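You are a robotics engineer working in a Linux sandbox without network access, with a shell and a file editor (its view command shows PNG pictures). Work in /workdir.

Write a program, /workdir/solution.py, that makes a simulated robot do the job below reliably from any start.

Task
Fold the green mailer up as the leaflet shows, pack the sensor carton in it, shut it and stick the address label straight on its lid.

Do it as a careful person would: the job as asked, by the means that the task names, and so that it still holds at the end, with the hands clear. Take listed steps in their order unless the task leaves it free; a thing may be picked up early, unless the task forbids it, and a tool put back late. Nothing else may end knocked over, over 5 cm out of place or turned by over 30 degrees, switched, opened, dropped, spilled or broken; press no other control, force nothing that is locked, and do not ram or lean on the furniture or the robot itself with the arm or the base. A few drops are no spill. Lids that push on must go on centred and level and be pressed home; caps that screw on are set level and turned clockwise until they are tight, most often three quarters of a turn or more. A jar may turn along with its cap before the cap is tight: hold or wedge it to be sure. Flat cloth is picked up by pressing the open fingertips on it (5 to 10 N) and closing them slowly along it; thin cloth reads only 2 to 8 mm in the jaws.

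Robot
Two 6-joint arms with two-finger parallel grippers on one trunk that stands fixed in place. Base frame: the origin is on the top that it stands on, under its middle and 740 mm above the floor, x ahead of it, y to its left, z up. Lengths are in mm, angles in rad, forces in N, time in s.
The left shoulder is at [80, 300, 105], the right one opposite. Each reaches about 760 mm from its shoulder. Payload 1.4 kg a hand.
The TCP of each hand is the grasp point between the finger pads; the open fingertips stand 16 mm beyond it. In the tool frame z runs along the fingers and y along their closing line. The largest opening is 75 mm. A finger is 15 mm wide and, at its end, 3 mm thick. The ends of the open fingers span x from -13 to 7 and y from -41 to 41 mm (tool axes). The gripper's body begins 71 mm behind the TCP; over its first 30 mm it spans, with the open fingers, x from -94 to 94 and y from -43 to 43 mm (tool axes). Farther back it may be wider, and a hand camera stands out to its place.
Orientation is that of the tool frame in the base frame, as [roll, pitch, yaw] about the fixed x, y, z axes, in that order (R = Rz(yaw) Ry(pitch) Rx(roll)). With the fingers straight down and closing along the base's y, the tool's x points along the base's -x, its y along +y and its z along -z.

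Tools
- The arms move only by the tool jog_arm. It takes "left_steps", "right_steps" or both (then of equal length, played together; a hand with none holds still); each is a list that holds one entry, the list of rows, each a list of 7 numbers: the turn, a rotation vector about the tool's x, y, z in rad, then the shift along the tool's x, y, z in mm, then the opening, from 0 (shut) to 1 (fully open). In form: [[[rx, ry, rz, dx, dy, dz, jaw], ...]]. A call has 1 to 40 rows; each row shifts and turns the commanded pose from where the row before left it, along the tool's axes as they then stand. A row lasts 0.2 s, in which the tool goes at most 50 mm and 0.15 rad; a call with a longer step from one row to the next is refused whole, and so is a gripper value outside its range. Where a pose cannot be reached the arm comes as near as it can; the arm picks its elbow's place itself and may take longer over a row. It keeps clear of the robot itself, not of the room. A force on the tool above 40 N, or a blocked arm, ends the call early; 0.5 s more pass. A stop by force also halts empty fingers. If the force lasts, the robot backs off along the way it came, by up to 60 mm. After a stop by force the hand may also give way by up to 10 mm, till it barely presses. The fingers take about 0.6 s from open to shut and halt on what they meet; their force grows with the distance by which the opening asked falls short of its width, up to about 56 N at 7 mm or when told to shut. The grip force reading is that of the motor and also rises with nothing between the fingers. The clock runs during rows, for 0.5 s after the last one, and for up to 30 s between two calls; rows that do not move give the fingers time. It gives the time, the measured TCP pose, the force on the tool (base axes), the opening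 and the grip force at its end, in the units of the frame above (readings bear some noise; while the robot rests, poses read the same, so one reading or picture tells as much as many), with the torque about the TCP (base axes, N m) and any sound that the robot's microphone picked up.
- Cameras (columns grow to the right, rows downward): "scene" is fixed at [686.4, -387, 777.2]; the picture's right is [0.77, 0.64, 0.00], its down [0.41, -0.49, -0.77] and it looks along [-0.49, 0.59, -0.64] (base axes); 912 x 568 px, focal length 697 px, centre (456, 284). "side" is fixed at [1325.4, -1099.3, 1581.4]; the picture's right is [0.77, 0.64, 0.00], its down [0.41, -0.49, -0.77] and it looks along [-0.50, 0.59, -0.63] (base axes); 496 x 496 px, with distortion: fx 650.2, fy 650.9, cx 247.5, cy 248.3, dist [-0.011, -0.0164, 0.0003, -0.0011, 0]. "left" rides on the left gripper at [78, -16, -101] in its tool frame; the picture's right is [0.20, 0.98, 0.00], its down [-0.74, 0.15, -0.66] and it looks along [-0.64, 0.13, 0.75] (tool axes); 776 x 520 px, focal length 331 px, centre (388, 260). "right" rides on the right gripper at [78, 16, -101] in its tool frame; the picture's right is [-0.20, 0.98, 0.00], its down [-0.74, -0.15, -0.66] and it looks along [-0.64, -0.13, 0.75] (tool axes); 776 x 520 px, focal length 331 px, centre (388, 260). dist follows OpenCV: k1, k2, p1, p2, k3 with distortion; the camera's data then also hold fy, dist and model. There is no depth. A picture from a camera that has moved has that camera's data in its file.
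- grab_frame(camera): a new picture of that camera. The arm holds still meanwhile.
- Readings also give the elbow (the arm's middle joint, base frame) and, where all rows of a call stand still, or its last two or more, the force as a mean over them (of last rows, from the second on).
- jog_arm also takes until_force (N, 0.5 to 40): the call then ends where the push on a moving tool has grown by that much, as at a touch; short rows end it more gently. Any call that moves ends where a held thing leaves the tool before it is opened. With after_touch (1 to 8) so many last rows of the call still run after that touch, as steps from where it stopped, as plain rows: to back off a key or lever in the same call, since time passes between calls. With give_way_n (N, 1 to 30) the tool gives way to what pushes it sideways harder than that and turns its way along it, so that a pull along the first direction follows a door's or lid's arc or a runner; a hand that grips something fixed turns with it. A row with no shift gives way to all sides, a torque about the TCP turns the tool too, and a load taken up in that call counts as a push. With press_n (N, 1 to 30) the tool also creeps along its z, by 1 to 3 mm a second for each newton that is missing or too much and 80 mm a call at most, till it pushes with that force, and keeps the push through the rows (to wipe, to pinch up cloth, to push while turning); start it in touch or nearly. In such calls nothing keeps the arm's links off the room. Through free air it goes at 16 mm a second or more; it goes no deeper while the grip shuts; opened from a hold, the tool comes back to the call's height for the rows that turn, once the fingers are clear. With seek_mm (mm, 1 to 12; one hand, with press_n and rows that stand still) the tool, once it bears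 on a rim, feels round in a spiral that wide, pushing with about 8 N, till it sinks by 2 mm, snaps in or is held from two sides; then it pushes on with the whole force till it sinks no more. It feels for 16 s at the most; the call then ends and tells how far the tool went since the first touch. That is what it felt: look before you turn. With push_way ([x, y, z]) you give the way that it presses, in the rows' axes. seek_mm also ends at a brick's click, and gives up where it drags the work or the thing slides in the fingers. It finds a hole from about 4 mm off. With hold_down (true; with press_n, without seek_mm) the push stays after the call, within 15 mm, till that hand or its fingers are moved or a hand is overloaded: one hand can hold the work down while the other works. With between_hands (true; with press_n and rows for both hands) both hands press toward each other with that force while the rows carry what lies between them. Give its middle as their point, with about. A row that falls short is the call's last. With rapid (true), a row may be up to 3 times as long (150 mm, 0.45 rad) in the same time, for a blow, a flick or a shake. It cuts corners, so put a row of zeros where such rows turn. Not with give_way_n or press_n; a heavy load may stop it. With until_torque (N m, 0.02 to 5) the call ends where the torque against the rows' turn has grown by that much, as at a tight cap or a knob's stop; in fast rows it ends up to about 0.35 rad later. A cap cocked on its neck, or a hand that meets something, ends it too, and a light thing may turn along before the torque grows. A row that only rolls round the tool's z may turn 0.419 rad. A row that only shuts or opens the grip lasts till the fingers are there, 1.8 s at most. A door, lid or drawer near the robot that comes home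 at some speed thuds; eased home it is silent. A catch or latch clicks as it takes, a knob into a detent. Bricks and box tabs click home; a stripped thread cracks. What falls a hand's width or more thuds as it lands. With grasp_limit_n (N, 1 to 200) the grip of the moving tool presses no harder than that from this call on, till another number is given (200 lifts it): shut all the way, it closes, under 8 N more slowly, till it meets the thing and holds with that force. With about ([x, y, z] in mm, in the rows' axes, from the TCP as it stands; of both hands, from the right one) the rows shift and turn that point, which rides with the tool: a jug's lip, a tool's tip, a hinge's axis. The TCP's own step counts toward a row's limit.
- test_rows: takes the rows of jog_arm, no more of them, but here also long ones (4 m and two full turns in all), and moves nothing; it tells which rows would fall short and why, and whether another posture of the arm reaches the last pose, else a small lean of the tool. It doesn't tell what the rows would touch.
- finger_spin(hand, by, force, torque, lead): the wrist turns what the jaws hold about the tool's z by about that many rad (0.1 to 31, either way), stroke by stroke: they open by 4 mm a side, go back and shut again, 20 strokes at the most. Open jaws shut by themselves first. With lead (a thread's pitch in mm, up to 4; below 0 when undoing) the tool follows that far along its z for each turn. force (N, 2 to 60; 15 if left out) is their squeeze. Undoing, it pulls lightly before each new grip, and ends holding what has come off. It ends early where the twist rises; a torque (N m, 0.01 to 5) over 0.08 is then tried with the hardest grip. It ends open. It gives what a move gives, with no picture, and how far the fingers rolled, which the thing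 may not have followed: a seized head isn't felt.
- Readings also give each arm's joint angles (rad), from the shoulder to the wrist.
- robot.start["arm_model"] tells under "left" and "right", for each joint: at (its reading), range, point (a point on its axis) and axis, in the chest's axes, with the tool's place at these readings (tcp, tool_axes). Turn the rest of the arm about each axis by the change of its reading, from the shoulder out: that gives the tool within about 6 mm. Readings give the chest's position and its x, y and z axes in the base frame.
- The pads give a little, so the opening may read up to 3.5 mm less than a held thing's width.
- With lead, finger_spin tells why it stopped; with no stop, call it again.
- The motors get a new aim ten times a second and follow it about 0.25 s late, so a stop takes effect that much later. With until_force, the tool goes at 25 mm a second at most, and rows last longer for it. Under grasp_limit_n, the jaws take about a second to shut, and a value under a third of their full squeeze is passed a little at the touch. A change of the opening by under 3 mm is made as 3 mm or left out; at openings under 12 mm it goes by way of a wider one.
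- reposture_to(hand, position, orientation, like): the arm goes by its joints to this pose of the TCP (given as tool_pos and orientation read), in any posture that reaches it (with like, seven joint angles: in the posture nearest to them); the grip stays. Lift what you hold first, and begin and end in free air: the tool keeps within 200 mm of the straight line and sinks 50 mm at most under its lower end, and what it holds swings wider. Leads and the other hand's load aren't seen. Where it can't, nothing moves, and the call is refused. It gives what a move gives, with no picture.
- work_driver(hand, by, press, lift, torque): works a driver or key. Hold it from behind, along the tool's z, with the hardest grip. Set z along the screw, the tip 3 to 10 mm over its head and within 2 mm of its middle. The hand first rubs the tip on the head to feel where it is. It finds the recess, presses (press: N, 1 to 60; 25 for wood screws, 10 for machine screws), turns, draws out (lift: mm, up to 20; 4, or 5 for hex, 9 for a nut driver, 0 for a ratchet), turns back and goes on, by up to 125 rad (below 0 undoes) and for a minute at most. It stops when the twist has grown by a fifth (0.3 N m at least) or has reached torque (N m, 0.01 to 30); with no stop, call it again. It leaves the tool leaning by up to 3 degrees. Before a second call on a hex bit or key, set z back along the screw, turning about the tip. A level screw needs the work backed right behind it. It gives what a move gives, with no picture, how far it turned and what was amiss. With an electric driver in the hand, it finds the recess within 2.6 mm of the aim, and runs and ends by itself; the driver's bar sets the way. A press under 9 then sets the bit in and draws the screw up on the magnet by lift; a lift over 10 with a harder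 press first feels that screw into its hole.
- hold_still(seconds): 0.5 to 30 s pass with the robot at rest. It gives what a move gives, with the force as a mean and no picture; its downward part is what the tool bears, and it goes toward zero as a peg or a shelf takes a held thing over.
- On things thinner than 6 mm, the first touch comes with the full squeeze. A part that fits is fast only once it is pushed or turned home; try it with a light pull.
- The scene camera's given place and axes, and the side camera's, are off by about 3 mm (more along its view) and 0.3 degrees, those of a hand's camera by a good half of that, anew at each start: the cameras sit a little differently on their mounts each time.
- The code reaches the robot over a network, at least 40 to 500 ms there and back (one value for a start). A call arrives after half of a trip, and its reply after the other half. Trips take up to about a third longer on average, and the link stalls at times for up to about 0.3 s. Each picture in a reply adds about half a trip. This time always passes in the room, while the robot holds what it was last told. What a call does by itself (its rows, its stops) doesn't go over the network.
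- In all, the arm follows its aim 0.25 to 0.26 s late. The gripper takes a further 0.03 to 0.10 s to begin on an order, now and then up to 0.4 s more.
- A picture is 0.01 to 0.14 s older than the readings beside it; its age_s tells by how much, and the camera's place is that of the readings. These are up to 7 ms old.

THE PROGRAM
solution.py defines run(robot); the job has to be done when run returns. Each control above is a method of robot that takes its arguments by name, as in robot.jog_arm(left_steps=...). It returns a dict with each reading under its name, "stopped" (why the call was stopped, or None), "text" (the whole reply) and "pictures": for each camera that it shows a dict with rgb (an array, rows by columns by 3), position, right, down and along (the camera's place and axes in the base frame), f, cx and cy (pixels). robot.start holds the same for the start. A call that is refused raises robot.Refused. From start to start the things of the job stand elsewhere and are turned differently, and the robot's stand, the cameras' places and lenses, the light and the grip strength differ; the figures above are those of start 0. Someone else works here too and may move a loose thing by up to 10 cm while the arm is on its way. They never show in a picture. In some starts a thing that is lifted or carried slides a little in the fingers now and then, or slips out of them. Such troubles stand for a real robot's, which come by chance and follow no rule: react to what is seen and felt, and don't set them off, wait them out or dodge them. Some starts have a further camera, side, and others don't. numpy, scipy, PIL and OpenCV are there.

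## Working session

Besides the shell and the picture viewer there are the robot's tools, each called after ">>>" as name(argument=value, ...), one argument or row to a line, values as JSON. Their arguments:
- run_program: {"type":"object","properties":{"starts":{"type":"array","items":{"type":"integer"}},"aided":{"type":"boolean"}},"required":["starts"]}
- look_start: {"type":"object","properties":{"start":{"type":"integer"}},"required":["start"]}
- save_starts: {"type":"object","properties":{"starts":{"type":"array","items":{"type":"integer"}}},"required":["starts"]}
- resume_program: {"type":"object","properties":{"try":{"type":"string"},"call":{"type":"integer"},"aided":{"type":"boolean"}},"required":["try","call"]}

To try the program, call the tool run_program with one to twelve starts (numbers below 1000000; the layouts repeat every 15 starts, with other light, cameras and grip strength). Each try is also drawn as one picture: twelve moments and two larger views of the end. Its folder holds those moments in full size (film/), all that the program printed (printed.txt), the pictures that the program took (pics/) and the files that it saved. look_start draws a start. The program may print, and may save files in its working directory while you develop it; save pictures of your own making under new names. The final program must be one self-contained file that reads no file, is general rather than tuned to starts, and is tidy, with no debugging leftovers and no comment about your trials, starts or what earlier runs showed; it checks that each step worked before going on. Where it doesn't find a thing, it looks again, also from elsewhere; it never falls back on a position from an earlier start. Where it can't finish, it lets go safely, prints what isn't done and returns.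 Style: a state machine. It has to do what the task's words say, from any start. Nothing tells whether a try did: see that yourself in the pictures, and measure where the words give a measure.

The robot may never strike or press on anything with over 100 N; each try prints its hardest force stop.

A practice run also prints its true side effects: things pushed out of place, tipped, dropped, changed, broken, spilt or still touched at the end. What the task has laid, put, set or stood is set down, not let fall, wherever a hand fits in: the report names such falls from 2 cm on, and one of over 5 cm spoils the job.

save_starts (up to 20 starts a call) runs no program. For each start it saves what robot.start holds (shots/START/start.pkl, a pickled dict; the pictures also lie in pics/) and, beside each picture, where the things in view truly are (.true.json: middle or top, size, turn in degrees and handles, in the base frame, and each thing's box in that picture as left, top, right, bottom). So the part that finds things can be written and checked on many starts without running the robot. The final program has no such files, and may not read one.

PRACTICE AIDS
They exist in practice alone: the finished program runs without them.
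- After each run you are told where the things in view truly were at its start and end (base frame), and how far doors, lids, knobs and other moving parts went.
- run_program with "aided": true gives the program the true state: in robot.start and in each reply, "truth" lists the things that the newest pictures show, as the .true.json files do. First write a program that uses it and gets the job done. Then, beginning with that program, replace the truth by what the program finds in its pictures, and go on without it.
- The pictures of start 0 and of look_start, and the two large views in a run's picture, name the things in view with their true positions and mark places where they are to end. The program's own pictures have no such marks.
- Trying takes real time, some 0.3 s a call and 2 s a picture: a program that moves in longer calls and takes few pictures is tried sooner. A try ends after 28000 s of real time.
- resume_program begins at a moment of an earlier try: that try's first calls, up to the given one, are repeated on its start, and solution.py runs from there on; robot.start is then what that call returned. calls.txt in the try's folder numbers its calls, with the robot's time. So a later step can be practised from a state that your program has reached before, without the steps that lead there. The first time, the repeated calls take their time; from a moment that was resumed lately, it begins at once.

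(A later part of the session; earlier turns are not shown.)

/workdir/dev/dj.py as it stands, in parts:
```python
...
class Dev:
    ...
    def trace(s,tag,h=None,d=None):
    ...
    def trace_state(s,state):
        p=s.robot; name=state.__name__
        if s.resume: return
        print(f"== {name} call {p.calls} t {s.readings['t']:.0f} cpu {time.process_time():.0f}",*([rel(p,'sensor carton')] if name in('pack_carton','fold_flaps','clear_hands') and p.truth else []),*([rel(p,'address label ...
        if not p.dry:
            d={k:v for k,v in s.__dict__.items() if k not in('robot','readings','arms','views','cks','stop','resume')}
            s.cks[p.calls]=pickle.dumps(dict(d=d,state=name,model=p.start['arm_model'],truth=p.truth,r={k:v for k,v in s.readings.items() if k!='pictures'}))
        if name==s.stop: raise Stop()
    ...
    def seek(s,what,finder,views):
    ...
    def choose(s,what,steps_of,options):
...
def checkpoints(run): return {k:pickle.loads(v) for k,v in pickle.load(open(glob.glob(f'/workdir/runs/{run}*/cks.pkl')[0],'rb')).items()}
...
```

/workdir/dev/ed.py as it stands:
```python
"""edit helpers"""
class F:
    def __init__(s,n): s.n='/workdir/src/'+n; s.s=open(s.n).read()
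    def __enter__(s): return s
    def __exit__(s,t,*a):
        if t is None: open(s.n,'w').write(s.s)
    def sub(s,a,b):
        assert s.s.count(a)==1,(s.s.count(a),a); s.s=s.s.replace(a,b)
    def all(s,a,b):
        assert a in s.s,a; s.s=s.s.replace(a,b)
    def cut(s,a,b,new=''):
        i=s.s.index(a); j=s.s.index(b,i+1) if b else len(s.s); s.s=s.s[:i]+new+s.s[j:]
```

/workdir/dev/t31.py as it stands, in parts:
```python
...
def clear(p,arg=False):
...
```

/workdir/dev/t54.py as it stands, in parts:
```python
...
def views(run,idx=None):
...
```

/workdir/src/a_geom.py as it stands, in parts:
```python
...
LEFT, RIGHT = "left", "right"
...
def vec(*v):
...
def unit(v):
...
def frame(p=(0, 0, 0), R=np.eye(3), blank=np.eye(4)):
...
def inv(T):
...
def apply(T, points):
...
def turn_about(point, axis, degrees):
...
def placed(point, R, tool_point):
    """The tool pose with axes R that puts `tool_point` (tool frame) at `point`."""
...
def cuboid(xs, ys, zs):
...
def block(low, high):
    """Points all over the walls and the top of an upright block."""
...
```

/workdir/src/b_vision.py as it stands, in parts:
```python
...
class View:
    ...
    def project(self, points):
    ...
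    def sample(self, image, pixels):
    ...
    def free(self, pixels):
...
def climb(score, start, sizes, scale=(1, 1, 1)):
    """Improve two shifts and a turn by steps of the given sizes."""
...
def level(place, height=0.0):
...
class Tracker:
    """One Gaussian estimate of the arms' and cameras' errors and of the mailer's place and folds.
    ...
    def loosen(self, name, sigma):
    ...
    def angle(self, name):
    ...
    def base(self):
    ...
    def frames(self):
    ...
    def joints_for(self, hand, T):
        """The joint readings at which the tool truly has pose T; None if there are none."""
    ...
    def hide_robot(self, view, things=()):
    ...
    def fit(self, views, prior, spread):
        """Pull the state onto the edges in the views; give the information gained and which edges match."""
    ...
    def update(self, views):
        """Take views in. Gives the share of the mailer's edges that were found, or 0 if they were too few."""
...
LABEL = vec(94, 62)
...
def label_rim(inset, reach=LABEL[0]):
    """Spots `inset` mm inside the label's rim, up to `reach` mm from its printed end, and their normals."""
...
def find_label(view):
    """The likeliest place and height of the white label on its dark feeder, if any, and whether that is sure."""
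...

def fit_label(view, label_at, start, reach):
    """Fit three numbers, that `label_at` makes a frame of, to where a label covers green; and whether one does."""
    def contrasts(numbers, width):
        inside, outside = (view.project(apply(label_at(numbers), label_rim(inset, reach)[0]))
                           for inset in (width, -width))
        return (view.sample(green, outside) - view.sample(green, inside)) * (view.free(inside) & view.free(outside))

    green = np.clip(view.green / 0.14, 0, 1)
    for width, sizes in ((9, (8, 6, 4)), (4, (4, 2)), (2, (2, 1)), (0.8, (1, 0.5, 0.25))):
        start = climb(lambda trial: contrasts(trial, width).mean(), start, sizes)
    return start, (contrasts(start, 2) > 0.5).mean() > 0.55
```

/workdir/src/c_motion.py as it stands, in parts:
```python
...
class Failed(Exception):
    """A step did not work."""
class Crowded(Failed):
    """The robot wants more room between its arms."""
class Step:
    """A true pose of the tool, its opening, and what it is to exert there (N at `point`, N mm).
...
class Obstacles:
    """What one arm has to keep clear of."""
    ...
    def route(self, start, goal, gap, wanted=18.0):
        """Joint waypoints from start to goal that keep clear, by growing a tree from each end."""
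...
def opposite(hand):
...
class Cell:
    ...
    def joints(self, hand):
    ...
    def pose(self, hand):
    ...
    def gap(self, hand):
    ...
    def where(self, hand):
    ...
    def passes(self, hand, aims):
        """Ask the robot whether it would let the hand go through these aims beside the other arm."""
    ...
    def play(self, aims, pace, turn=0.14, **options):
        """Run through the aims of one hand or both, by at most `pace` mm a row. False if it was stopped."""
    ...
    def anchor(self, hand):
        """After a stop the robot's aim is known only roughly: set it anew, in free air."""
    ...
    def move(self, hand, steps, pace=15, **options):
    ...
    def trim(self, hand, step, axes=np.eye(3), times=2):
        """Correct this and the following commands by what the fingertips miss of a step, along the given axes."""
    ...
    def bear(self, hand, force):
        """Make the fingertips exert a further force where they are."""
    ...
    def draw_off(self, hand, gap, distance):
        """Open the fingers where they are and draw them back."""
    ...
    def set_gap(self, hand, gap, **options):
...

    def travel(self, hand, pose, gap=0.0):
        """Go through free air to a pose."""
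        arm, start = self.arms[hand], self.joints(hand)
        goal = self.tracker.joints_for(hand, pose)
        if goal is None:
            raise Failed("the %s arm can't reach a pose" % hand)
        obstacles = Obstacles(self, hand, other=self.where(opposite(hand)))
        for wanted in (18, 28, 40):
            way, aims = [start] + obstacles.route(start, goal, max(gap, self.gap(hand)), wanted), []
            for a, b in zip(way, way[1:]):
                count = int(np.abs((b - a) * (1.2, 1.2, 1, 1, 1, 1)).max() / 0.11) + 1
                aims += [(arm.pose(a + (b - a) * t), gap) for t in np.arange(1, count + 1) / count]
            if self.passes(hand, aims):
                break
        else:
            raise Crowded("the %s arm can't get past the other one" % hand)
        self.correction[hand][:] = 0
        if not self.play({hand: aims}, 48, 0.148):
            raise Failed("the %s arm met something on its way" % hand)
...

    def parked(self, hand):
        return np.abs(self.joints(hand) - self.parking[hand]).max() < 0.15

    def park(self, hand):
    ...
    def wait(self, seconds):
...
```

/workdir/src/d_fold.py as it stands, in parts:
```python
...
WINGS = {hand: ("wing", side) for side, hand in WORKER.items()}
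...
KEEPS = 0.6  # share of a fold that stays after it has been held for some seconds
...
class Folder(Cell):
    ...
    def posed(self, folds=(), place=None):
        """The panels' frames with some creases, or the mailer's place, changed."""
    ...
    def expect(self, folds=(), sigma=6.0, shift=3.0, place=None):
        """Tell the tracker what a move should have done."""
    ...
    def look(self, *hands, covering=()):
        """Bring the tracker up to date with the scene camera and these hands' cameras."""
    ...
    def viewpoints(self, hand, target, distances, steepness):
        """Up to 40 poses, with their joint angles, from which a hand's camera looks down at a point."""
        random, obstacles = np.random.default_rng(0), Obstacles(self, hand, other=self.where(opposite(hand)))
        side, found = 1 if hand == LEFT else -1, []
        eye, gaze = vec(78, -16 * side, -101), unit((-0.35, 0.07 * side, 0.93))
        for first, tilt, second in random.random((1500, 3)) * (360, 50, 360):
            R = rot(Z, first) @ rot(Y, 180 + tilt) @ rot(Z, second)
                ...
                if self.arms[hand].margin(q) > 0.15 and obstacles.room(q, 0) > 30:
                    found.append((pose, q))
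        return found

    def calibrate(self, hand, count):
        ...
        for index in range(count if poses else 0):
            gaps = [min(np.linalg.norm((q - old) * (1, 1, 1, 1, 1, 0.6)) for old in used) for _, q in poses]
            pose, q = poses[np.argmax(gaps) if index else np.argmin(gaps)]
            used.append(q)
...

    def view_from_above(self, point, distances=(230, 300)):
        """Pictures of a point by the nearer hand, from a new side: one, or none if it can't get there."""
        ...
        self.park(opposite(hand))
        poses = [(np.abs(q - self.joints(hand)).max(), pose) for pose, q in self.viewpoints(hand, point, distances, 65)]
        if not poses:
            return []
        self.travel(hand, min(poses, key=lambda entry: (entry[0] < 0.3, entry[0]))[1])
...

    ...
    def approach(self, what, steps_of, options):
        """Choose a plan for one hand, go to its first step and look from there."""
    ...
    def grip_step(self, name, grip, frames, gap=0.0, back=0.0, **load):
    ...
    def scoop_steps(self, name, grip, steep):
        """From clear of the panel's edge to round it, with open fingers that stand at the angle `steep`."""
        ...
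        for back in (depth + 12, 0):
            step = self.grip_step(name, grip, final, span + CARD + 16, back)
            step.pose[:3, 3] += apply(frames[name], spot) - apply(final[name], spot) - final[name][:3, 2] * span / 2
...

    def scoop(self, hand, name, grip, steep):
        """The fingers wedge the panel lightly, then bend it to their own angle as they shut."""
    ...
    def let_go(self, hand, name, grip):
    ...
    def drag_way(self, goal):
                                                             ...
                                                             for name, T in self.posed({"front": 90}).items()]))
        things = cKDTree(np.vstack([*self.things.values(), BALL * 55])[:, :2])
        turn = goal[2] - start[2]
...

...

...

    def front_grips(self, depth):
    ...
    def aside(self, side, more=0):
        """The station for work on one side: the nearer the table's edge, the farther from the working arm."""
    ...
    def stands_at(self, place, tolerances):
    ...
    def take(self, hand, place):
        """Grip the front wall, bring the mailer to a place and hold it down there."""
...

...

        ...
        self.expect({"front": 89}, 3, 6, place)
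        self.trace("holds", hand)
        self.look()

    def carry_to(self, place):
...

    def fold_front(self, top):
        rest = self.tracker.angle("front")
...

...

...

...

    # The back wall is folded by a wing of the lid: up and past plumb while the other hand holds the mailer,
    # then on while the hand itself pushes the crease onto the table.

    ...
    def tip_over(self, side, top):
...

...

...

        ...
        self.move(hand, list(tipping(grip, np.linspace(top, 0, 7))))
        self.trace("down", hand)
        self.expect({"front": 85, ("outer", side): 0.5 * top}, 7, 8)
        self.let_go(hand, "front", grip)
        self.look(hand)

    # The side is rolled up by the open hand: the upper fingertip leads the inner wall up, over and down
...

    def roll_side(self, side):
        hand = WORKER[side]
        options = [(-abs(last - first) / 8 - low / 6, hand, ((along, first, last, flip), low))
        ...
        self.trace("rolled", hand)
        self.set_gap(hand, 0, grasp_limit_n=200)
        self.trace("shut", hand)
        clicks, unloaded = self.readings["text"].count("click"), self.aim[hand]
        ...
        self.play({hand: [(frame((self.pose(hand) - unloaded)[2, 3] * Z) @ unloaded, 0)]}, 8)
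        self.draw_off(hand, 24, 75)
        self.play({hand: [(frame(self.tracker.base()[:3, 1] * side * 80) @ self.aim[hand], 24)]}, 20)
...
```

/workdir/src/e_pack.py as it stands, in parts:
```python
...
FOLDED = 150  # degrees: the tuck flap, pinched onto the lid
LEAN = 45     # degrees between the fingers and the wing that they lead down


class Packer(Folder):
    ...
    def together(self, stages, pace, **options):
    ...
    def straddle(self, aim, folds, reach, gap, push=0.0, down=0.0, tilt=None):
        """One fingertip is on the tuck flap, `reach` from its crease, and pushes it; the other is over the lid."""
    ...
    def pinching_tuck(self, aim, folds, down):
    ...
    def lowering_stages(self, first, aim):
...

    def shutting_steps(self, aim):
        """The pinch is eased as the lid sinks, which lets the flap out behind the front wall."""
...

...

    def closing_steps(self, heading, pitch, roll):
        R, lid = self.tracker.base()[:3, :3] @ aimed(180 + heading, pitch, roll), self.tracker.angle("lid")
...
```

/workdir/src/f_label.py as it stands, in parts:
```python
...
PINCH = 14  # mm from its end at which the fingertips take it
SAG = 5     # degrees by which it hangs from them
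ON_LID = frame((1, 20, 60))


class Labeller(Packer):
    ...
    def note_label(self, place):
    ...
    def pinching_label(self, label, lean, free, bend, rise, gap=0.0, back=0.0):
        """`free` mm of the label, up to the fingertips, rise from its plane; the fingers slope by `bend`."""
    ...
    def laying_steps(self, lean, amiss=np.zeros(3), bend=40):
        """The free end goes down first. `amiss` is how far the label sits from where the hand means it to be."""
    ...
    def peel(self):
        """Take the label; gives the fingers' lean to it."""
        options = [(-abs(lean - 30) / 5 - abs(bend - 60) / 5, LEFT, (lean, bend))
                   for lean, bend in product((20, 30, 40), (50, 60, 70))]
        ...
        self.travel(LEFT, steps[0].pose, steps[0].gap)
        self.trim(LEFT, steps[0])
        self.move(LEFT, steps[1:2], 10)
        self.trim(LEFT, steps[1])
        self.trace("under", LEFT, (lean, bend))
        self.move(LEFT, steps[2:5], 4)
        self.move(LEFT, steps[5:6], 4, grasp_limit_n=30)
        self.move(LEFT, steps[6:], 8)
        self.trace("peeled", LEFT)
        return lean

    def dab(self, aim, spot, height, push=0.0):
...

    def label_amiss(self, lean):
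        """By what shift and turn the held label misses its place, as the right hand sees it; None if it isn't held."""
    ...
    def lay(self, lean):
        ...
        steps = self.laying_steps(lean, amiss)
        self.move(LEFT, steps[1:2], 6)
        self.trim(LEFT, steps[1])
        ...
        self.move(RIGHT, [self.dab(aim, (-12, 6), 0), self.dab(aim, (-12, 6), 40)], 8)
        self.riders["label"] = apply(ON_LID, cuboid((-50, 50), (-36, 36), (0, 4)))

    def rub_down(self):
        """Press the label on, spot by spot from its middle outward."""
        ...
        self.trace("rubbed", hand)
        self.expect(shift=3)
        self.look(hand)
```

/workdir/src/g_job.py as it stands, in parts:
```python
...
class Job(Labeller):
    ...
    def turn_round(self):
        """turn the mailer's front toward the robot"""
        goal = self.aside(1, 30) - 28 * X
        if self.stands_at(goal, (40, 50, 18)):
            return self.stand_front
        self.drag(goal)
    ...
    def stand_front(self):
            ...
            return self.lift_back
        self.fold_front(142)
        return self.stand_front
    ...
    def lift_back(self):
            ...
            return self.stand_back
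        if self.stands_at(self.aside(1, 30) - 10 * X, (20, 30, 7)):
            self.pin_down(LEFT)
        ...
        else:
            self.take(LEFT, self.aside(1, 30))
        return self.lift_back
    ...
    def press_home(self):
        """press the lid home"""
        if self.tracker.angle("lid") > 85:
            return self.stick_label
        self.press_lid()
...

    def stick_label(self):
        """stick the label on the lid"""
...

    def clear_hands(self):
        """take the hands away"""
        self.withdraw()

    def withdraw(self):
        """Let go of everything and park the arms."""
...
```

```bash
cd /workdir/runs; python3 - <<'P'
import glob,re
for f in sorted(glob.glob('*/trace.txt')+glob.glob('0[2-5]*/printed.txt')):
    L=open(f).read().split('\n'); o=[]
    for i,l in enumerate(L):
        m=re.match(r'\s+(rolled|shut|down) (\w) \[(.*?)\] F\[(.*?)\] gap (\S+)',l)
        if m and abs(float(m[3].split()[1]))>70 and float(m[3].split()[2])<45 and float(m[5].split('/')[0])>5:
            if m[1]=='rolled': o.append('\n   '+m[2]+' u%.0f'%float(m[3].split()[0]))
            else: o.append('z%.0f/F%.0f/%s'%(float(m[3].split()[2]),float(m[4].split()[2]),m[5]))
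        elif 'heard' in l and 'click' in l: o.append('CLICK%d'%l.count('click'))
    if any('CLICK' in x for x in o): print(f[:10],*o)
P
```

```text
029_start1 z23/F2/8.4/60 CLICK2
030_start1 
   l u24 z25/F4/8.4/59 z24/F10/9.0/21 z24/F18/9.0/20 z21/F23/9.0/19 CLICK2 z8/F23/9.3/20 
   r u16 z28/F3/8.4/59 z27/F13/9.0/20 CLICK2 z24/F20/9.0/18
057_start0 
   l u21 z26/F2/8.3/56 z25/F12/9.0/19 z24/F18/9.0/19 z20/F23/9.0/19 CLICK2 z7/F25/9.1/17 
   r u25 z26/F5/8.6/56 z26/F9/9.0/19 z25/F17/9.0/19 CLICK2 z22/F25/9.1/16
059_start1 
   l u25 z26/F2/8.4/59 z25/F9/9.0/20 z24/F18/9.0/20 z23/F23/9.0/20 CLICK2 z7/F22/9.0/18 
   r u15 z28/F3/8.7/59 z26/F11/9.0/20 z25/F19/9.0/21 CLICK2 z18/F22/9.3/19
059_start2 
   l u26 z24/F0/8.3/53 z24/F10/8.8/19 z23/F16/8.8/19 z22/F22/9.0/19 CLICK2 z5/F22/9.0/14 
   r u16 z30/F5/8.8/31 z29/F14/8.8/19 CLICK2 z26/F18/9.2/16
059_start3 
   l u20 z26/F2/8.5/60 z24/F10/8.7/20 z24/F17/8.7/21 z22/F21/8.7/20 z16/F26/9.0/19 z-1/F25/9.2/16 
   l u22 z30/F-1/8.5/60 z28/F10/9.0/18 z28/F16/9.0/18 z26/F22/9.0/18 z17/F24/9.4/18 CLICK2 z5/F25/9.4/18 
   r u25 z28/F6/8.5/59 z27/F13/8.7/20 z26/F20/9.0/20 CLICK2 z20/F27/9.4/19
```

```bash
cd /workdir/runs; for f in $(grep -l "click" 0[0-4]*/printed.txt); do echo $f; grep -B5 -m1 "click" $f | sed -e 's/  */ /g' | cut -c1-110; done | tail -42
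```

```text
029_start1/printed.txt
 shut l [ 24. -86.4 23.4] F[ 0. -0. 2.] gap 8.4/60 FR=88 fe+=68 fe-=90 o-=90 t-=72 i-=108 BA=83 be+=82 be-=90 
 eased l [ 24.1 -86.2 23.5] F[-0. -1. 3.] gap 9.0/20 FR=88 fe+=68 fe-=90 o-=90 t-=72 i-=108 BA=83 be+=82 be-=9
 down 0 l [ 24. -86.7 22.9] F[ 0. -1. 9.] gap 9.0/21 FR=88 fe+=68 fe-=90 o-=90 t-=72 i-=108 BA=83 be+=82 be-=9
 down 1 l [ 24.8 -86.4 22. ] F[ 0. 0. 17.] gap 9.0/20 FR=88 fe+=68 fe-=90 o-=90 t-=72 i-=108 BA=83 be+=82 be-=
 down 2 l [ 24.3 -86.9 19.2] F[-1. 0. 21.] gap 9.3/18 FR=88 fe+=68 fe-=90 o-=90 t-=73 i-=107 BA=83 be+=82 be-=
 TEXT 233 None ['heard: click, click']
030_start1/printed.txt
 rolled l [ 24.5 -79.6 25.8] F[ 1. -2. 3.] gap 24.2/1 FR=89 fe+=68 fe-=89 o-=89 t-=74 i-=85 BA=82 be+=82 be-=8
 shut l [ 25.2 -86. 25.2] F[ 0. -1. 4.] gap 8.4/59 FR=88 fe+=68 fe-=90 o-=90 t-=72 i-=109 BA=82 be+=82 be-=90 
 down l [ 24.6 -87.1 24.3] F[-1. 0. 10.] gap 9.0/21 FR=88 fe+=68 fe-=90 o-=90 t-=72 i-=108 BA=83 be+=82 be-=90
 down l [ 25.5 -86.4 23.8] F[-1. 1. 18.] gap 9.0/20 FR=88 fe+=68 fe-=90 o-=90 t-=72 i-=108 BA=83 be+=82 be-=90
 down l [ 25. -86.9 21. ] F[-1. 1. 23.] gap 9.0/19 FR=88 fe+=68 fe-=90 o-=90 t-=73 i-=107 BA=83 be+=82 be-=90 
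 TEXT 233 None ['heard: click, click']
```

```bash
cd /workdir/dev; python3 - <<'P'
from lk import *
K=checkpoints('059_start2'); k=K[max(K)]; t=k['d']['tracker']
for h in HANDS: print(t.arms[h].points[:2],t[h,'stand'])
P
cat dp.py; cat dd.py; cat prim.py | head -40; python3 - <<'P'
import cv2
im=cv2.imread('/workdir/start0/pics/000_scene.png'); print(im.shape)
P
ls /workdir/v | head -30
```

```text
[[ 60.  300.   64.1]
 [ 80.  299.8 105. ]] [-11.2   0.3   1.9]
[[  60.  -300.    64.1]
 [  80.  -299.8  105. ]] [-0.4 -1.3  1.4]
"""dry run from a made-up state: dp.py start state stop 'folds' x,y,yaw ... (x from the edge)"""
from dd import *
import io,contextlib,re
def go(n,state,stop,folds,place,fixed=(),pre=None):
    class P(Dry):
        def survey(s):
            s.table_edge=s.edge; T=s.T; s.floor=0
            s.cplace=vec(*T['sensor carton']['centre'][:2],T['sensor carton']['yaw']); s.lplace=vec(*T['address label']['centre'][:2],T['address label']['yaw']-90,75)
            s.note_carton(s.cplace); s.note_label(s.lplace); s.tracker.reset('base',vec(*place)+(s.edge,0,0),1)
            for k,a in folds.items(): s.tracker.reset(k,a,1)
            s.tracker.fixed|=set(fixed)
            if pre: pre(s)
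            for h in HANDS: s.park(h)
            return getattr(s,state)
        def recover(s): raise Stop()
    Dry.edge=EDGE.get(n,398); Dry.T={'address label':dict(centre=[110,565,75],yaw=90),'sensor carton':dict(centre=[120,-90,16],yaw=90),**things(n)}
    b=io.StringIO()
    with contextlib.redirect_stdout(b): main(dry.fake(f's{n}'),cls=P,stop=stop)
    o=[]
    for l in b.getvalue().split('\n'):
        m=re.match(r'\s+room (\S+) (\w+) \w+ (\w+)',l)
        if m: o.append(f'{m[2][:4]}{m[3][:1].upper()}{m[1]}')
        elif l.startswith(('Trying','Not','Done','Trace','  DRY')) or 'Error' in l: o.append('<'+l.strip()[-60:]+'>')
    print(n,place,*o,flush=True); return b.getvalue()
"""dry run of the whole job: python3 dd.py starts..."""
from dj import *
import dry
EDGE={2:344,11:354}
class Dry(J):
    def view(s,*a): return None
    def look(s,*a,**k): s.views=[None,None]
    def survey(s):
        if s.resume: return super().survey()
        p=s.robot; s.table_edge=s.edge; s.tracker.reset('base',p.base(),1); T=s.T
        s.cplace=vec(*T['sensor carton']['centre'][:2],T['sensor carton']['yaw']); s.lplace=vec(*T['address label']['centre'][:2],T['address label']['yaw']-90,75)
        for pl in (s.cplace,s.lplace): s.view_from_above(pl[:3]*(1,1,0)); print('  view',s.pose(LEFT)[:3,3],s.pose(RIGHT)[:3,3])
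        s.note_carton(s.cplace); s.note_label(s.lplace); s.floor=0; s.calibrate(LEFT,4); s.calibrate(RIGHT,3); return s.lift_front
    def seek(s,what,f,v): return (s.tracker['base'] if 'carton' in s.riders else s.cplace) if 'carton' in what else s.lplace,None
    def pack(s):
        Tracker.hide_robot=lambda *v:0
        e_pack.fit_carton=lambda v,at,seeds:(seeds[0],True); super().pack()
    def carry(s,hand,steps,pace): s.move(hand,[Step(t.pose) for t in steps],pace)
    def label_amiss(s,lean): return np.zeros(3)
    def set_gap(s,hand,gap,**o):
        r=super().set_gap(hand,gap,**o); s.readings=dict(s.readings,text='click click'); return r
    def aims(s,hand,steps): return super().aims(hand,[Step(t.pose,t.gap) for t in steps])
    def choose(s,what,steps_of,options):
        h,d=super().choose(what,steps_of,options); r=s.rate(h,steps_of(*d),-99); print(f'   room {r:.0f} {what}')
        if r<4:
            import prim; prim.explain(s,steps_of,[(0,h,d)])
        return h,d
def things(n):
    T={}
    for f in glob.glob(f'/workdir/shots/{n}/pics/*.true.json'):
        t=json.load(open(f)); T.update({k['name']:k for k in (t['things'] if isinstance(t,dict) else t)})
    return T
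if __name__=='__main__':
    for n in map(int,sys.argv[1:]):
        Dry.edge=EDGE.get(n,398); Dry.T={'address label':dict(centre=[110,565,75],yaw=90),'sensor carton':dict(centre=[120,-90,16],yaw=90),**things(n)}; f=dry.fake(f's{n}'); t0=time.time(); print('START',n); main(f,cls=Dry); print('robot s',f.rows*.2,'cpu',round(time.time()-t0))
"""offline feasibility: a cell with a made-up state"""
from dj import *
from d_fold import *
import dry,io,contextlib
def cell(edge,place,folds,start=8,cls=J):
    c,p=begin(dry.fake(f's{start}'),cls=cls); c.truth_things(); c.table_edge=edge; t=c.tracker
    for h in HANDS: t.reset((h,'flex'),0,1e-6)
    t.reset('base',place,1)
    for n,a in folds.items(): t.reset(n,a,1)
    for h in HANDS:
        c.aim[h]=PARKING[h]; r=p.robot.r; p.robot.T[h]=PARKING[h]; r[h+'_joint angles']=np.insert(c.parking[h],2,0); r[h+'_tool_pos']=PARKING[h][:3,3]; r[h+'_orientation']=Rotation.from_matrix(PARKING[h][:3,:3]).as_euler('xyz')
    c.readings=p.robot.r
    return c
class Stop(Exception): pass
def fmt(d): return str(d).replace('np.float64','').replace(' ','')
def setq(c,h,step):
    r=c.robot.robot.r; c.aim[h]=step.pose; c.robot.robot.T[h]=step.pose; r[h+'_joint angles']=np.insert(c.planned_joints(h,step),2,0); r[h+'_tool_pos']=step.pose[:3,3]; r[h+'_orientation']=Rotation.from_matrix(step.pose[:3,:3]).as_euler('xyz'); r[h+'_finger_gap']=3; c.readings=r
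class Probe(J):
    out=''; detail=False
    def approach(s,what,steps_of,options):
        r=s.ranked(steps_of,options,1)
        hold=what.startswith(('take','hold','brace'))
        if s.detail and not(hold and r): explain(s,steps_of,options)
        s.out+=' '.join(f'{s.rate(h,steps_of(*d),-99):.0f} {h[0]} {fmt(d)[:s.width]}' for _,h,d in r) or '--'
        if hold and r:
            _,h,d=r[0]; st=list(steps_of(*d))[-1]; setq(s,h,st); s.holding[h]=lambda:0; s.out+=' || '
            if what.startswith('take'): B=st.frames['base']; s.tracker['base'][:]=(*B[:2,3],np.degrees(np.arctan2(B[1,0],B[0,0]))); s.tracker.reset('front',89,1); raise Held()
            if what.startswith('brace'): raise Held()
            return h,d
        raise Stop()
    def move(s,*a,**k): pass
    def trace(s,*a): pass
    def take(s,*a):
        try: J.take(s,*a)
        except Held: pass
    def brace(s,*a):
        try: super().brace(*a)
        except Held: pass
class Held(Exception): pass
def probe(edge,place,folds,f,start=8,detail=False,width=50):
(568, 912, 3)
flat.png
leaf.png
m.png
m0.png
m1.png
m2.png
rect.py
rect2.py
```

View /workdir/v/leaf.png

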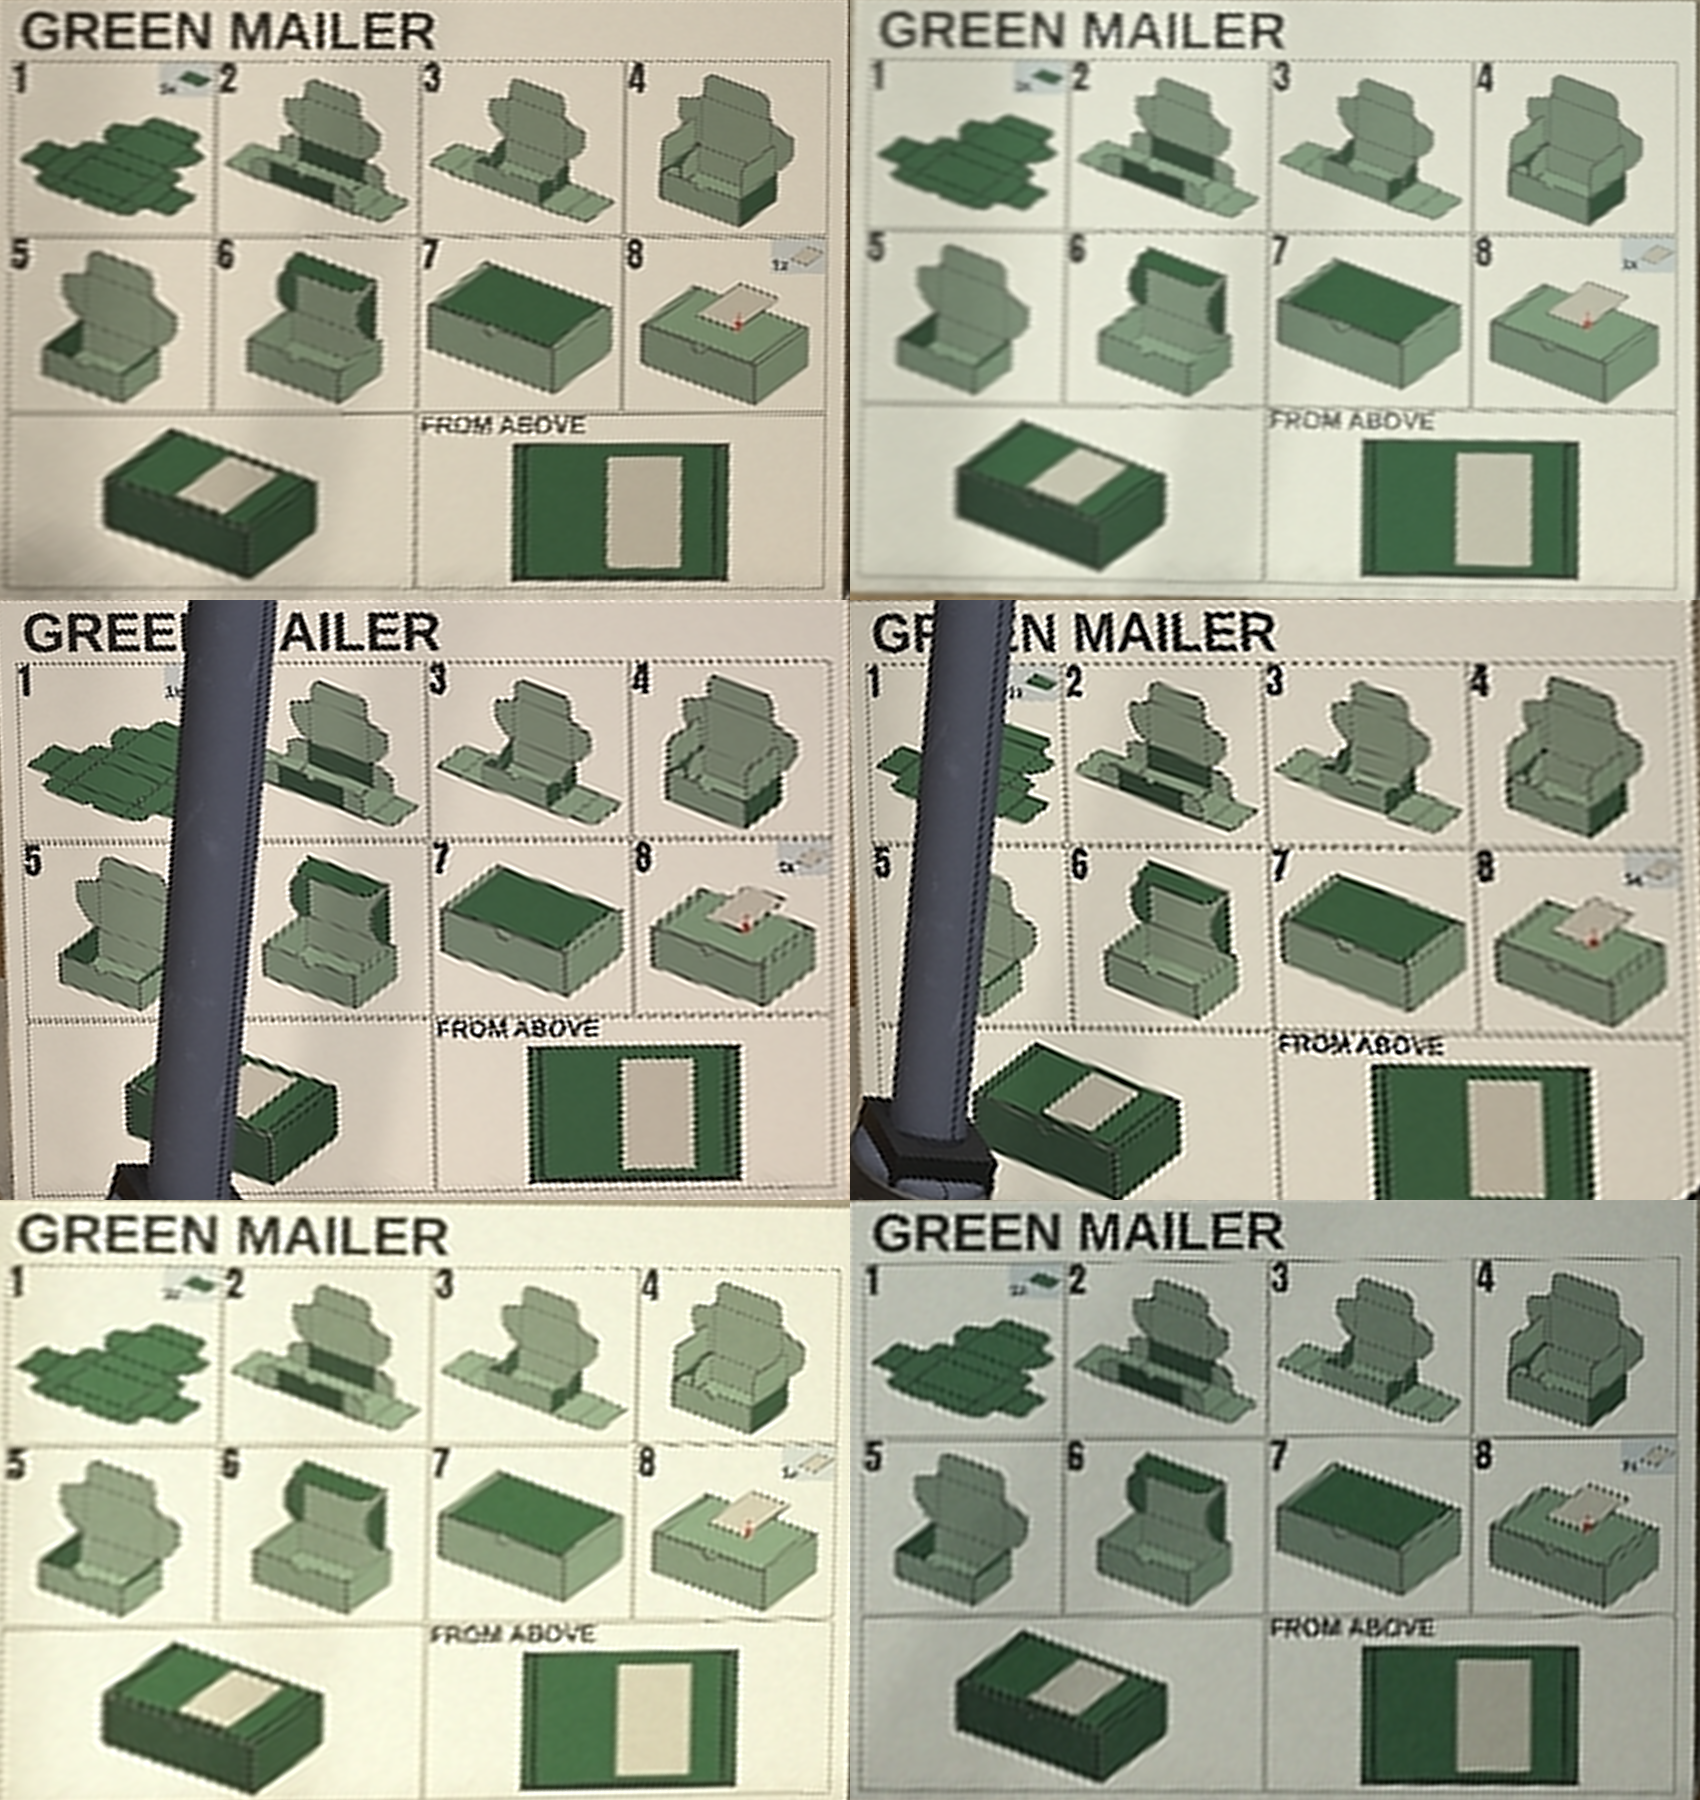

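```bash
cd /workdir/dev; mkdir -p ../bak/02; cp ../src/*.py ../bak/02/; python3 - <<'P'
from ed import F
with F('c_motion.py') as f:
    f.cut("    def travel(self, hand, pose, gap=0.0):","    def parked(self",'''    def way_to(self, hand, pose, gap):
        """Aims that lead through free air to a pose."""
        arm, start = self.arms[hand], self.joints(hand)
        goal = self.tracker.joints_for(hand, pose)
        if goal is None:
            raise Failed("the %s arm can't reach a pose" % hand)
        obstacles = Obstacles(self, hand, other=self.where(opposite(hand)))
        for wanted in (18, 28, 40):
            way, aims = [start] + obstacles.route(start, goal, max(gap, self.gap(hand)), wanted), []
            for a, b in zip(way, way[1:]):
                count = int(np.abs((b - a) * (1.2, 1.2, 1, 1, 1, 1)).max() / 0.11) + 1
                aims += [(arm.pose(a + (b - a) * t), gap) for t in np.arange(1, count + 1) / count]
            if self.passes(hand, aims):
                return aims
        raise Crowded("the %s arm can't get past the other one" % hand)

    def travel(self, hand, pose, gap=0.0):
        """Go to a pose; where the robot falls short on the way, go on from there."""
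        for _ in range(3):
            aims = self.way_to(hand, pose, gap)
            self.correction[hand][:] = 0
            if self.play({hand: aims}, 48, 0.148):
                return self.anchor(hand)
            if self.readings["stopped"]:
                break
        raise Failed("the %s arm did not get through" % hand)

''')
with F('d_fold.py') as f:
    f.sub("span + CARD + 16, back)","span + CARD + 22, back)")
    f.sub("""        self.trace("holds", hand)
        self.look()
""","""        self.trace("holds", hand)
""")
    f.sub("""        things = cKDTree(np.vstack([*self.things.values(), BALL * 55])[:, :2])""",
"""        feet = [BALL * 55 + foot for foot in (0, *(arm.points[1] for arm in self.arms.values()))]
        things = cKDTree(np.vstack([*self.things.values(), *feet])[:, :2])""")
    f.cut("    def fold_front(self, top):","    # The back wall is folded by a wing",'''    def fold_front(self, top, place):
        """Bend the front wall over to `top`, and take the mailer to a place on the way back."""
        rest, start = self.tracker.angle("front"), self.tracker["base"].copy()
        settled = max(rest, KEEPS * top)

        def sweep(grip, angles, moved=0.0):
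            return [self.grip_step("front", grip, self.posed({"front": angle}, start + (place - start) * moved),
                                   force=-4 * Z) for angle in angles]

        def steps_of(grip, steep):
            yield from self.scoop_steps("front", grip, steep)
            yield from sweep(grip, (100, top)) + sweep(grip, [settled], 1)

        options = [(-extra / 8, hand, (grip, rest + extra))
                   for extra, hand, grip in product((0, 12, 24), HANDS, self.front_grips(28))]
        hand, (grip, steep) = self.approach("fold the front wall", steps_of, options)
        self.scoop(hand, "front", grip, steep)
        self.move(hand, sweep(grip, np.linspace(steep, top, 8)[1:]))
        self.trace("over", hand)
        self.wait(9)
        placed_there = self.grip_step("front", grip, self.posed({"front": settled}, place))
        self.move(hand, sweep(grip, np.linspace(top, settled, 6)[1:]) + [placed_there])
        self.trim(hand, placed_there, np.eye(3)[:2], 1)
        self.expect({"front": settled}, 4, 6, place)
        self.let_go(hand, "front", grip)
        self.look(hand)

''')
    f.cut("""        self.set_gap(hand, 0, grasp_limit_n=200)
        self.trace("shut", hand)""","""        self.draw_off(hand, 24, 75)""",'''        clicks = self.click_home(hand, 16)
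        if clicks < 2:
            self.move(hand, [Step(self.pose(hand), 16)] * 3 + [Step(steps[-1].pose, 16)], 8)
            clicks += self.click_home(hand, 24)
''')
    f.sub("""    def roll_side(self, side):
""","""    def click_home(self, hand, squeeze):
        \"\"\"Shut the fingers on a side wall and stroke it down till its tabs click; gives the clicks heard.\"\"\"
        self.set_gap(hand, 0, grasp_limit_n=200)
        self.trace("shut", hand)
        clicks, unloaded = self.readings["text"].count("click"), self.aim[hand]
        self.set_gap(hand, 0, grasp_limit_n=squeeze)
        for _ in range(5):
            if clicks < 2 and apply(self.pose(hand), TIP)[2] > 9 and self.readings[hand + "_contact_force"][2] < 31:
                self.bear(hand, -8 * Z)
                self.trace("down", hand)
                clicks += self.readings["text"].count("click")
        self.play({hand: [(frame((self.pose(hand) - unloaded)[2, 3] * Z) @ unloaded, 0)]}, 8)
        return clicks

    def roll_side(self, side):
""")
with F('e_pack.py') as f:
    f.cut("    def shutting_steps(self, aim):","    def closing_steps(self",'''    def bearing_on_lid(self, aim, lid, tilt, gap, push):
        """The fingertip that was over the lid pushes it down; the other one is off the flap."""
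        step = self.straddle(aim, {"lid": lid, "tuck": 100}, 35, gap, down=push, tilt=tilt)
        side, across, lean, flip = aim
        step.point = TIP - flip * Y * gap / 2
        point = apply(step.frames["lid"], (-190, side * across, 0)) + 6 * sin(lean) * Z
        step.pose = placed(point, step.pose[:3, :3], step.point)
        return step

    def shutting_steps(self, aim):
        """The pinch is eased as the lid sinks, which lets the flap out behind the front wall. Then the hand
        rocks back about the fingertip on the lid, and that presses it home."""
        return ([self.pinching_tuck(aim, {"lid": lid, "tuck": tuck}, push)
                 for lid, tuck, push in ((48, FOLDED, 5), (58, 146, 6), (66, 137, 6), (73, 124, 6))],
                [self.bearing_on_lid(aim, *stage) for stage in
                 ((74, 30, 39, 6), (75, 17, 44, 6), (78, 5, 50, 6), (84, 5, 52, 7), (92, 5, 54, 8))])

    def shut_lid(self, first, aim):
        stages = self.lowering_stages(first, aim)
        del self.holding[opposite(first)]
        self.together(stages[:7], 8)
        self.together(stages[7:], 10)
        sinking, pressing = self.shutting_steps(aim)
        self.move(first, sinking, 6)
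        self.trace("sunk", first)
        self.trim(first, sinking[-1], np.eye(3)[2:])
        self.trace("trimmed", first)
        self.move(first, pressing[:3], 5, turn=0.07)
        self.trace("rocked", first)
        self.move(first, pressing[3:], 5)
        self.trace("down", first)
        self.riders.clear()
        self.bear_and_leave(first, pressing[-1])

    def bear_and_leave(self, hand, step):
        self.bear(hand, -10 * Z)
        self.trace("pressed", hand)
        self.wait(8)
        self.correction[hand][:] = 0
        self.move(hand, [Step(frame(height * Z) @ step.pose, step.gap) for height in (8, 45)], 8)
        self.trace("off", hand)
        self.expect(SHUT, 3, 4)
        self.look(hand)

''')
    f.cut("""        self.trace("down", hand)
        self.bear(hand, -10 * Z)
        self.trace("pressed", hand)
        self.wait(8)
        self.move(hand, [Step(frame(35 * Z)""",None,'''        self.trace("down", hand)
        self.bear_and_leave(hand, steps[-1])
''')
    f.sub("""LEAN = 45     # degrees between the fingers and the wing that they lead down
""","""LEAN = 45     # degrees between the fingers and the wing that they lead down
SHUT = {"lid": 91, "tuck": 89, **{wing: 89 for wing in WINGS.values()}}
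""")
with F('g_job.py') as f:
    f.sub("""        goal = self.aside(1, 30) - 28 * X
        if self.stands_at(goal, (40, 50, 18)):""","""        goal = self.aside(1, 30)
        goal[0] = np.clip(240, goal[0] - 55, goal[0] - 35)
        if self.stands_at(goal, (30, 50, 18)):""")
    f.sub("self.fold_front(142)","self.fold_front(142, self.aside(1, 30) - 18 * X)")
    f.sub("""        if self.stands_at(self.aside(1, 30) - 10 * X, (20, 30, 7)):""","""        place = self.aside(1, 30) - 18 * X
        if self.stands_at(place, (13, 30, 7)):""")
    f.sub("self.take(LEFT, self.aside(1, 30))","self.take(LEFT, place)")
    f.sub("""        if self.tracker.angle("lid") > 85:
            return self.stick_label""","""        if self.tracker.angle("lid") > 80 and self.tracker.angle("tuck") > 75:
            self.expect(SHUT, 0.5, 2)
            self.tracker.fixed |= set(SHUT)
            return self.take_label""")
P
```

```text
(no output)
```

```bash
cd /workdir/dev; sed -n '/^def label_rim/,/^def find_label/p' ../src/b_vision.py; python3 - <<'P'
from ed import F
with F('b_vision.py') as f:
    f.cut("def fit_label(",None,'''def fit_label(view, label_at, reach):
    """Fit three numbers, that `label_at` makes a frame of, to a white label over the lid; and whether one is there."""
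    def contrasts(numbers, width):
        inside, outside = (view.project(apply(label_at(numbers), label_rim(inset, reach)[0]))
                           for inset in (width, -width))
        contrast = np.clip(view.sample(whiteness, inside) - view.sample(whiteness, outside), -1, 1)
        return contrast * (view.free(inside) & view.free(outside))

    whiteness = np.log(view.smooth.min(2) + 12) - np.clip(view.green / 0.14, 0, 1) / 2
    fits = []
    for numbers in cuboid((0,), (0, -12, 12), (0, -12, 12)):
        for width, sizes in ((7, (8, 6, 4)), (4, (4, 2)), (2, (2, 1)), (0.8, (1, 0.5, 0.25))):
            numbers = climb(lambda trial: contrasts(trial, width).mean(), numbers, sizes)
        fits.append(((contrasts(numbers, 2) > 0.45).mean(), contrasts(numbers, 0.8).mean(), numbers))
    share, _, numbers = max(fits, key=lambda fit: fit[0] + fit[1])
    return numbers, share > 0.6
''')
with F('d_fold.py') as f:
    f.sub("""        eye, gaze = vec(78, -16 * side, -101), unit((-0.35, 0.07 * side, 0.93))
""","""        eye, gaze = vec(78, -16 * side, -101), unit((-0.35, 0.07 * side, 0.93))
""")
    f.sub('''        """Up to 40 poses, with their joint angles, from which a hand's camera looks down at a point."""''',
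          '''        """Up to 40 poses from which a hand's camera looks down at a point, with joint angles and way of looking."""''')
    f.sub("found.append((pose, q))","found.append((pose, q, R @ gaze))")
    f.sub("for old in used) for _, q in poses]","for old in used) for _, q, _ in poses]")
    f.sub("pose, q = poses[np.argmax","pose, q, _ = poses[np.argmax")
    f.sub("""        poses = [(np.abs(q - self.joints(hand)).max(), pose) for pose, q in self.viewpoints(hand, point, distances, 65)]
""","""        poses = [(np.abs(q - self.joints(hand)).max(), pose)
                 for pose, q, _ in self.viewpoints(hand, point, distances, 65)]
""")
with F('f_label.py') as f:
    f.sub("""        self.trim(LEFT, steps[0])
        self.move(LEFT, steps[1:2], 10)
""","""        self.trim(LEFT, steps[0])
        view = self.view(LEFT)
        self.tracker.hide_robot(view)
        place, sure = find_label(view)
        self.trace("before", LEFT, (place, sure, self.label[:3, 3]))
        if sure and np.linalg.norm(place[:2] - self.label[:2, 3]) > 15:
            self.note_label(place)
            raise Failed("the label is not where it was")
        self.move(LEFT, steps[1:2], 10)
""")
    f.sub('''        """Take the label; gives the fingers' lean to it."""
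''','')
    f.sub("""        self.trace("peeled", LEFT)
        return lean
""","""        self.trace("peeled", LEFT)
        self.lean = lean
""")
    f.cut("    def label_amiss(self, lean):","        self.move(LEFT, steps[1:2], 6)",'''    def held_label(self):
        held = self.pose(LEFT) @ inv(self.pinching_label(np.eye(4), self.lean, 0, 0, 0).pose)
        return held @ turn_about((LABEL[0] / 2 - PINCH) * X, Y, SAG)

    def offer_label(self):
        """Hold the label over its place. Gives the shift and turn by which the right hand sees it miss that;
        None if it isn't held."""
        steps = self.laying_steps(self.lean)
        self.park(RIGHT)
        self.travel(LEFT, steps[0].pose)
        self.move(LEFT, steps[1:2])
        self.trim(LEFT, steps[1])
        held = self.held_label()
        self.things["label"] = apply(held, block((-57, -40, -6), (47, 40, 6)))
        poses = self.viewpoints(RIGHT, held[:3, 3], (170, 240), 55)
        for pose, *_ in sorted(poses, key=lambda entry: entry[2] @ (held[:3, 2] + 1.5 * Z))[:12:3]:
            with suppress(Crowded):
                self.travel(RIGHT, pose)
                self.look(RIGHT)
                goal, held, view = self.tracker.base() @ ON_LID, self.held_label(), self.views[0]
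                self.tracker.hide_robot(view)
                amiss, sure = fit_label(view, lambda numbers: goal @ level(numbers) @ inv(goal) @ held, 70)
                self.trace("label", LEFT, (amiss, sure))
                if sure:
                    return amiss
        return None

    def label_on_lid(self):
        """The shift and turn of the label from its place on the lid; None if it isn't seen there."""
        self.riders["label"] = apply(ON_LID, cuboid((-50, 50), (-36, 36), (0, 4)))
        for _ in range(3):
            for view in self.view_from_above(apply(self.tracker.base(), ON_LID[:3, 3]), (190, 250)):
                self.tracker.update([view])
                self.tracker.hide_robot(view)
                amiss, sure = fit_label(view, lambda numbers: self.tracker.base() @ ON_LID @ level(numbers), LABEL[0])
                self.trace("on lid", None, (amiss, sure))
                if sure:
                    return amiss
        return None

    def lay(self, amiss):
        """The left hand rolls the label onto the lid; the right one pins it there while the left lets go."""
        steps = self.laying_steps(self.lean, amiss)

        def pinning(*aim):
            waiting, pressing = self.dab(aim, (-30, 30), 70), self.dab(aim, (-12, 6), 0)
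            waiting.beside, pressing.beside = steps[1], steps[5]
            pressing.touch += ["label"]
            return [waiting, pressing]

        options = [(-abs(heading + 60) / 10, RIGHT, (heading, pitch, roll))
                   for heading, pitch, roll in product((-45, -60, -75), (50, 60), (-135, -115, -155))]
        _, aim = self.choose("pin the label", pinning, options)
        self.travel(RIGHT, pinning(*aim)[0].pose)
        del self.things["label"]
''')
    f.sub("""        self.riders["label"] = apply(ON_LID, cuboid((-50, 50), (-36, 36), (0, 4)))

    def rub_down""","""        self.riders["label"] = LABEL_ON_LID

    def rub_down""")
    f.sub("""        self.riders["label"] = apply(ON_LID, cuboid((-50, 50), (-36, 36), (0, 4)))
""","""        self.riders["label"] = LABEL_ON_LID
""")
    f.sub("""ON_LID = frame((1, 20, 60))
""","""ON_LID = frame((1, 20, 60))
LABEL_ON_LID = apply(ON_LID, cuboid((-50, 50), (-36, 36), (0, 4)))
""")
    f.sub("""        self.expect(shift=3)
        self.look(hand)
""","""        self.expect(shift=3)
""")
with F('g_job.py') as f:
    f.cut("    def stick_label(self):","    def clear_hands(self):",'''    def take_label(self):
        """take the label from its feeder"""
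        self.note_label(self.seek("the label", find_label, self.view_from_above(self.label[:3, 3], (170, 230)))[0])
        self.peel()
        return self.stick_label

    def stick_label(self):
        """stick the label on the lid"""
        amiss = self.offer_label() if self.gap(LEFT) < 5 else None
        if amiss is not None:
            self.lay(amiss)
            return self.press_label
        self.things.pop("label", None)
        return self.take_label if self.label_on_lid() is None else self.press_label

    def press_label(self):
        """press the label on"""
        self.rub_down()
        return self.check_label

    def check_label(self):
        """find the label straight on the lid"""
        amiss = self.label_on_lid()
        if amiss is None or (np.abs(amiss) > (12, 25, 10)).any():
            raise Failed("the label is not in its place")
        return self.clear_hands

''')
    f.sub("""        self.withdraw()
        self.tracker.loosen("base", [12, 12, 6])""","""        self.things.pop("label", None)
        self.withdraw()
        self.tracker.loosen("base", [12, 12, 6])""")
P
python3 - <<'P'
s=open('dd.py').read()
s=s.replace("    def label_amiss(s,lean): return np.zeros(3)\n","""    def peel(s):
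        f_label.find_label=lambda v:(None,False); f_label.fit_label=lambda *a:(np.zeros(3),True); Tracker.hide_robot=Tracker.update=lambda *v:0; super().peel()
""")
open('dd.py','w').write(s)
s=open('dj.py').read()
s=s.replace("if name in('press_label','clear_hands')","if name in('press_label','check_label','clear_hands')")
open('dj.py','w').write(s)
P
export OMP_NUM_THREADS=1 OPENBLAS_NUM_THREADS=1; time ./dds.sh 1 2 0 11
```

```text
def label_rim(inset, reach=LABEL[0]):
    """Spots `inset` mm inside the label's rim, up to `reach` mm from its printed end, and their normals."""
    (a, b), end = LABEL / 2 - inset, LABEL[0] / 2
    rows = [(-a, y, 0, -1, 0, 0) for y in np.arange(-26, 27, 2)]
    rows += [(x, s * b, 0, 0, s, 0) for x in np.arange(4 - end, reach - end - 3, 2) for s in SIDES]
    return np.hsplit(np.array(rows, float), 2)


def find_label(view):
1 slidB7 liftF8 dragM11 foldF2 holdB4 raisB16 takeM12 foldB4 takeM11 foldE6 foldE4 takeM9 foldE6 foldE4 tipM17 takeM11 rollA8 tipM15 takeM5 rollA8 packC1 creaW1 foldT6 takeL11 presL14 <Done.> <robot s 648.0 cpu 33>
2 slidB13 liftF12 liftF13 dragM11 foldF1 holdB5 raisB14 takeM5 foldB8 takeM7 foldE6 foldE3 takeM8 foldE6 foldE3 tipM9 takeM7 rollA9 tipM15 takeM1 rollA8 packC1 creaW1 foldT6 takeL14 presL12 <Done.> <robot s 616.0 cpu 36>
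0 slidB20 liftF10 dragM0 foldF2 holdB4 raisB16 takeM12 foldB4 takeM11 foldE6 foldE4 takeM9 foldE6 foldE4 tipM17 takeM11 rollA8 tipM15 takeM5 rollA8 packC1 creaW1 foldT6 takeL13 presL14 <Done.> <robot s 630.0 cpu 31>
11 slidB8 liftF11 liftF13 dragM7 foldF2 holdB4 raisB14 takeM7 foldB6 takeM7 foldE6 foldE3 takeM9 foldE6 foldE3 tipM12 takeM7 rollA8 tipM16 takeM1 rollA8 packC1 creaW1 foldT6 takeL14 presL12 <Done.> <robot s 643.2 cpu 35>
real	1m13.514s
user	2m16.734s
sys	0m0.801s
```

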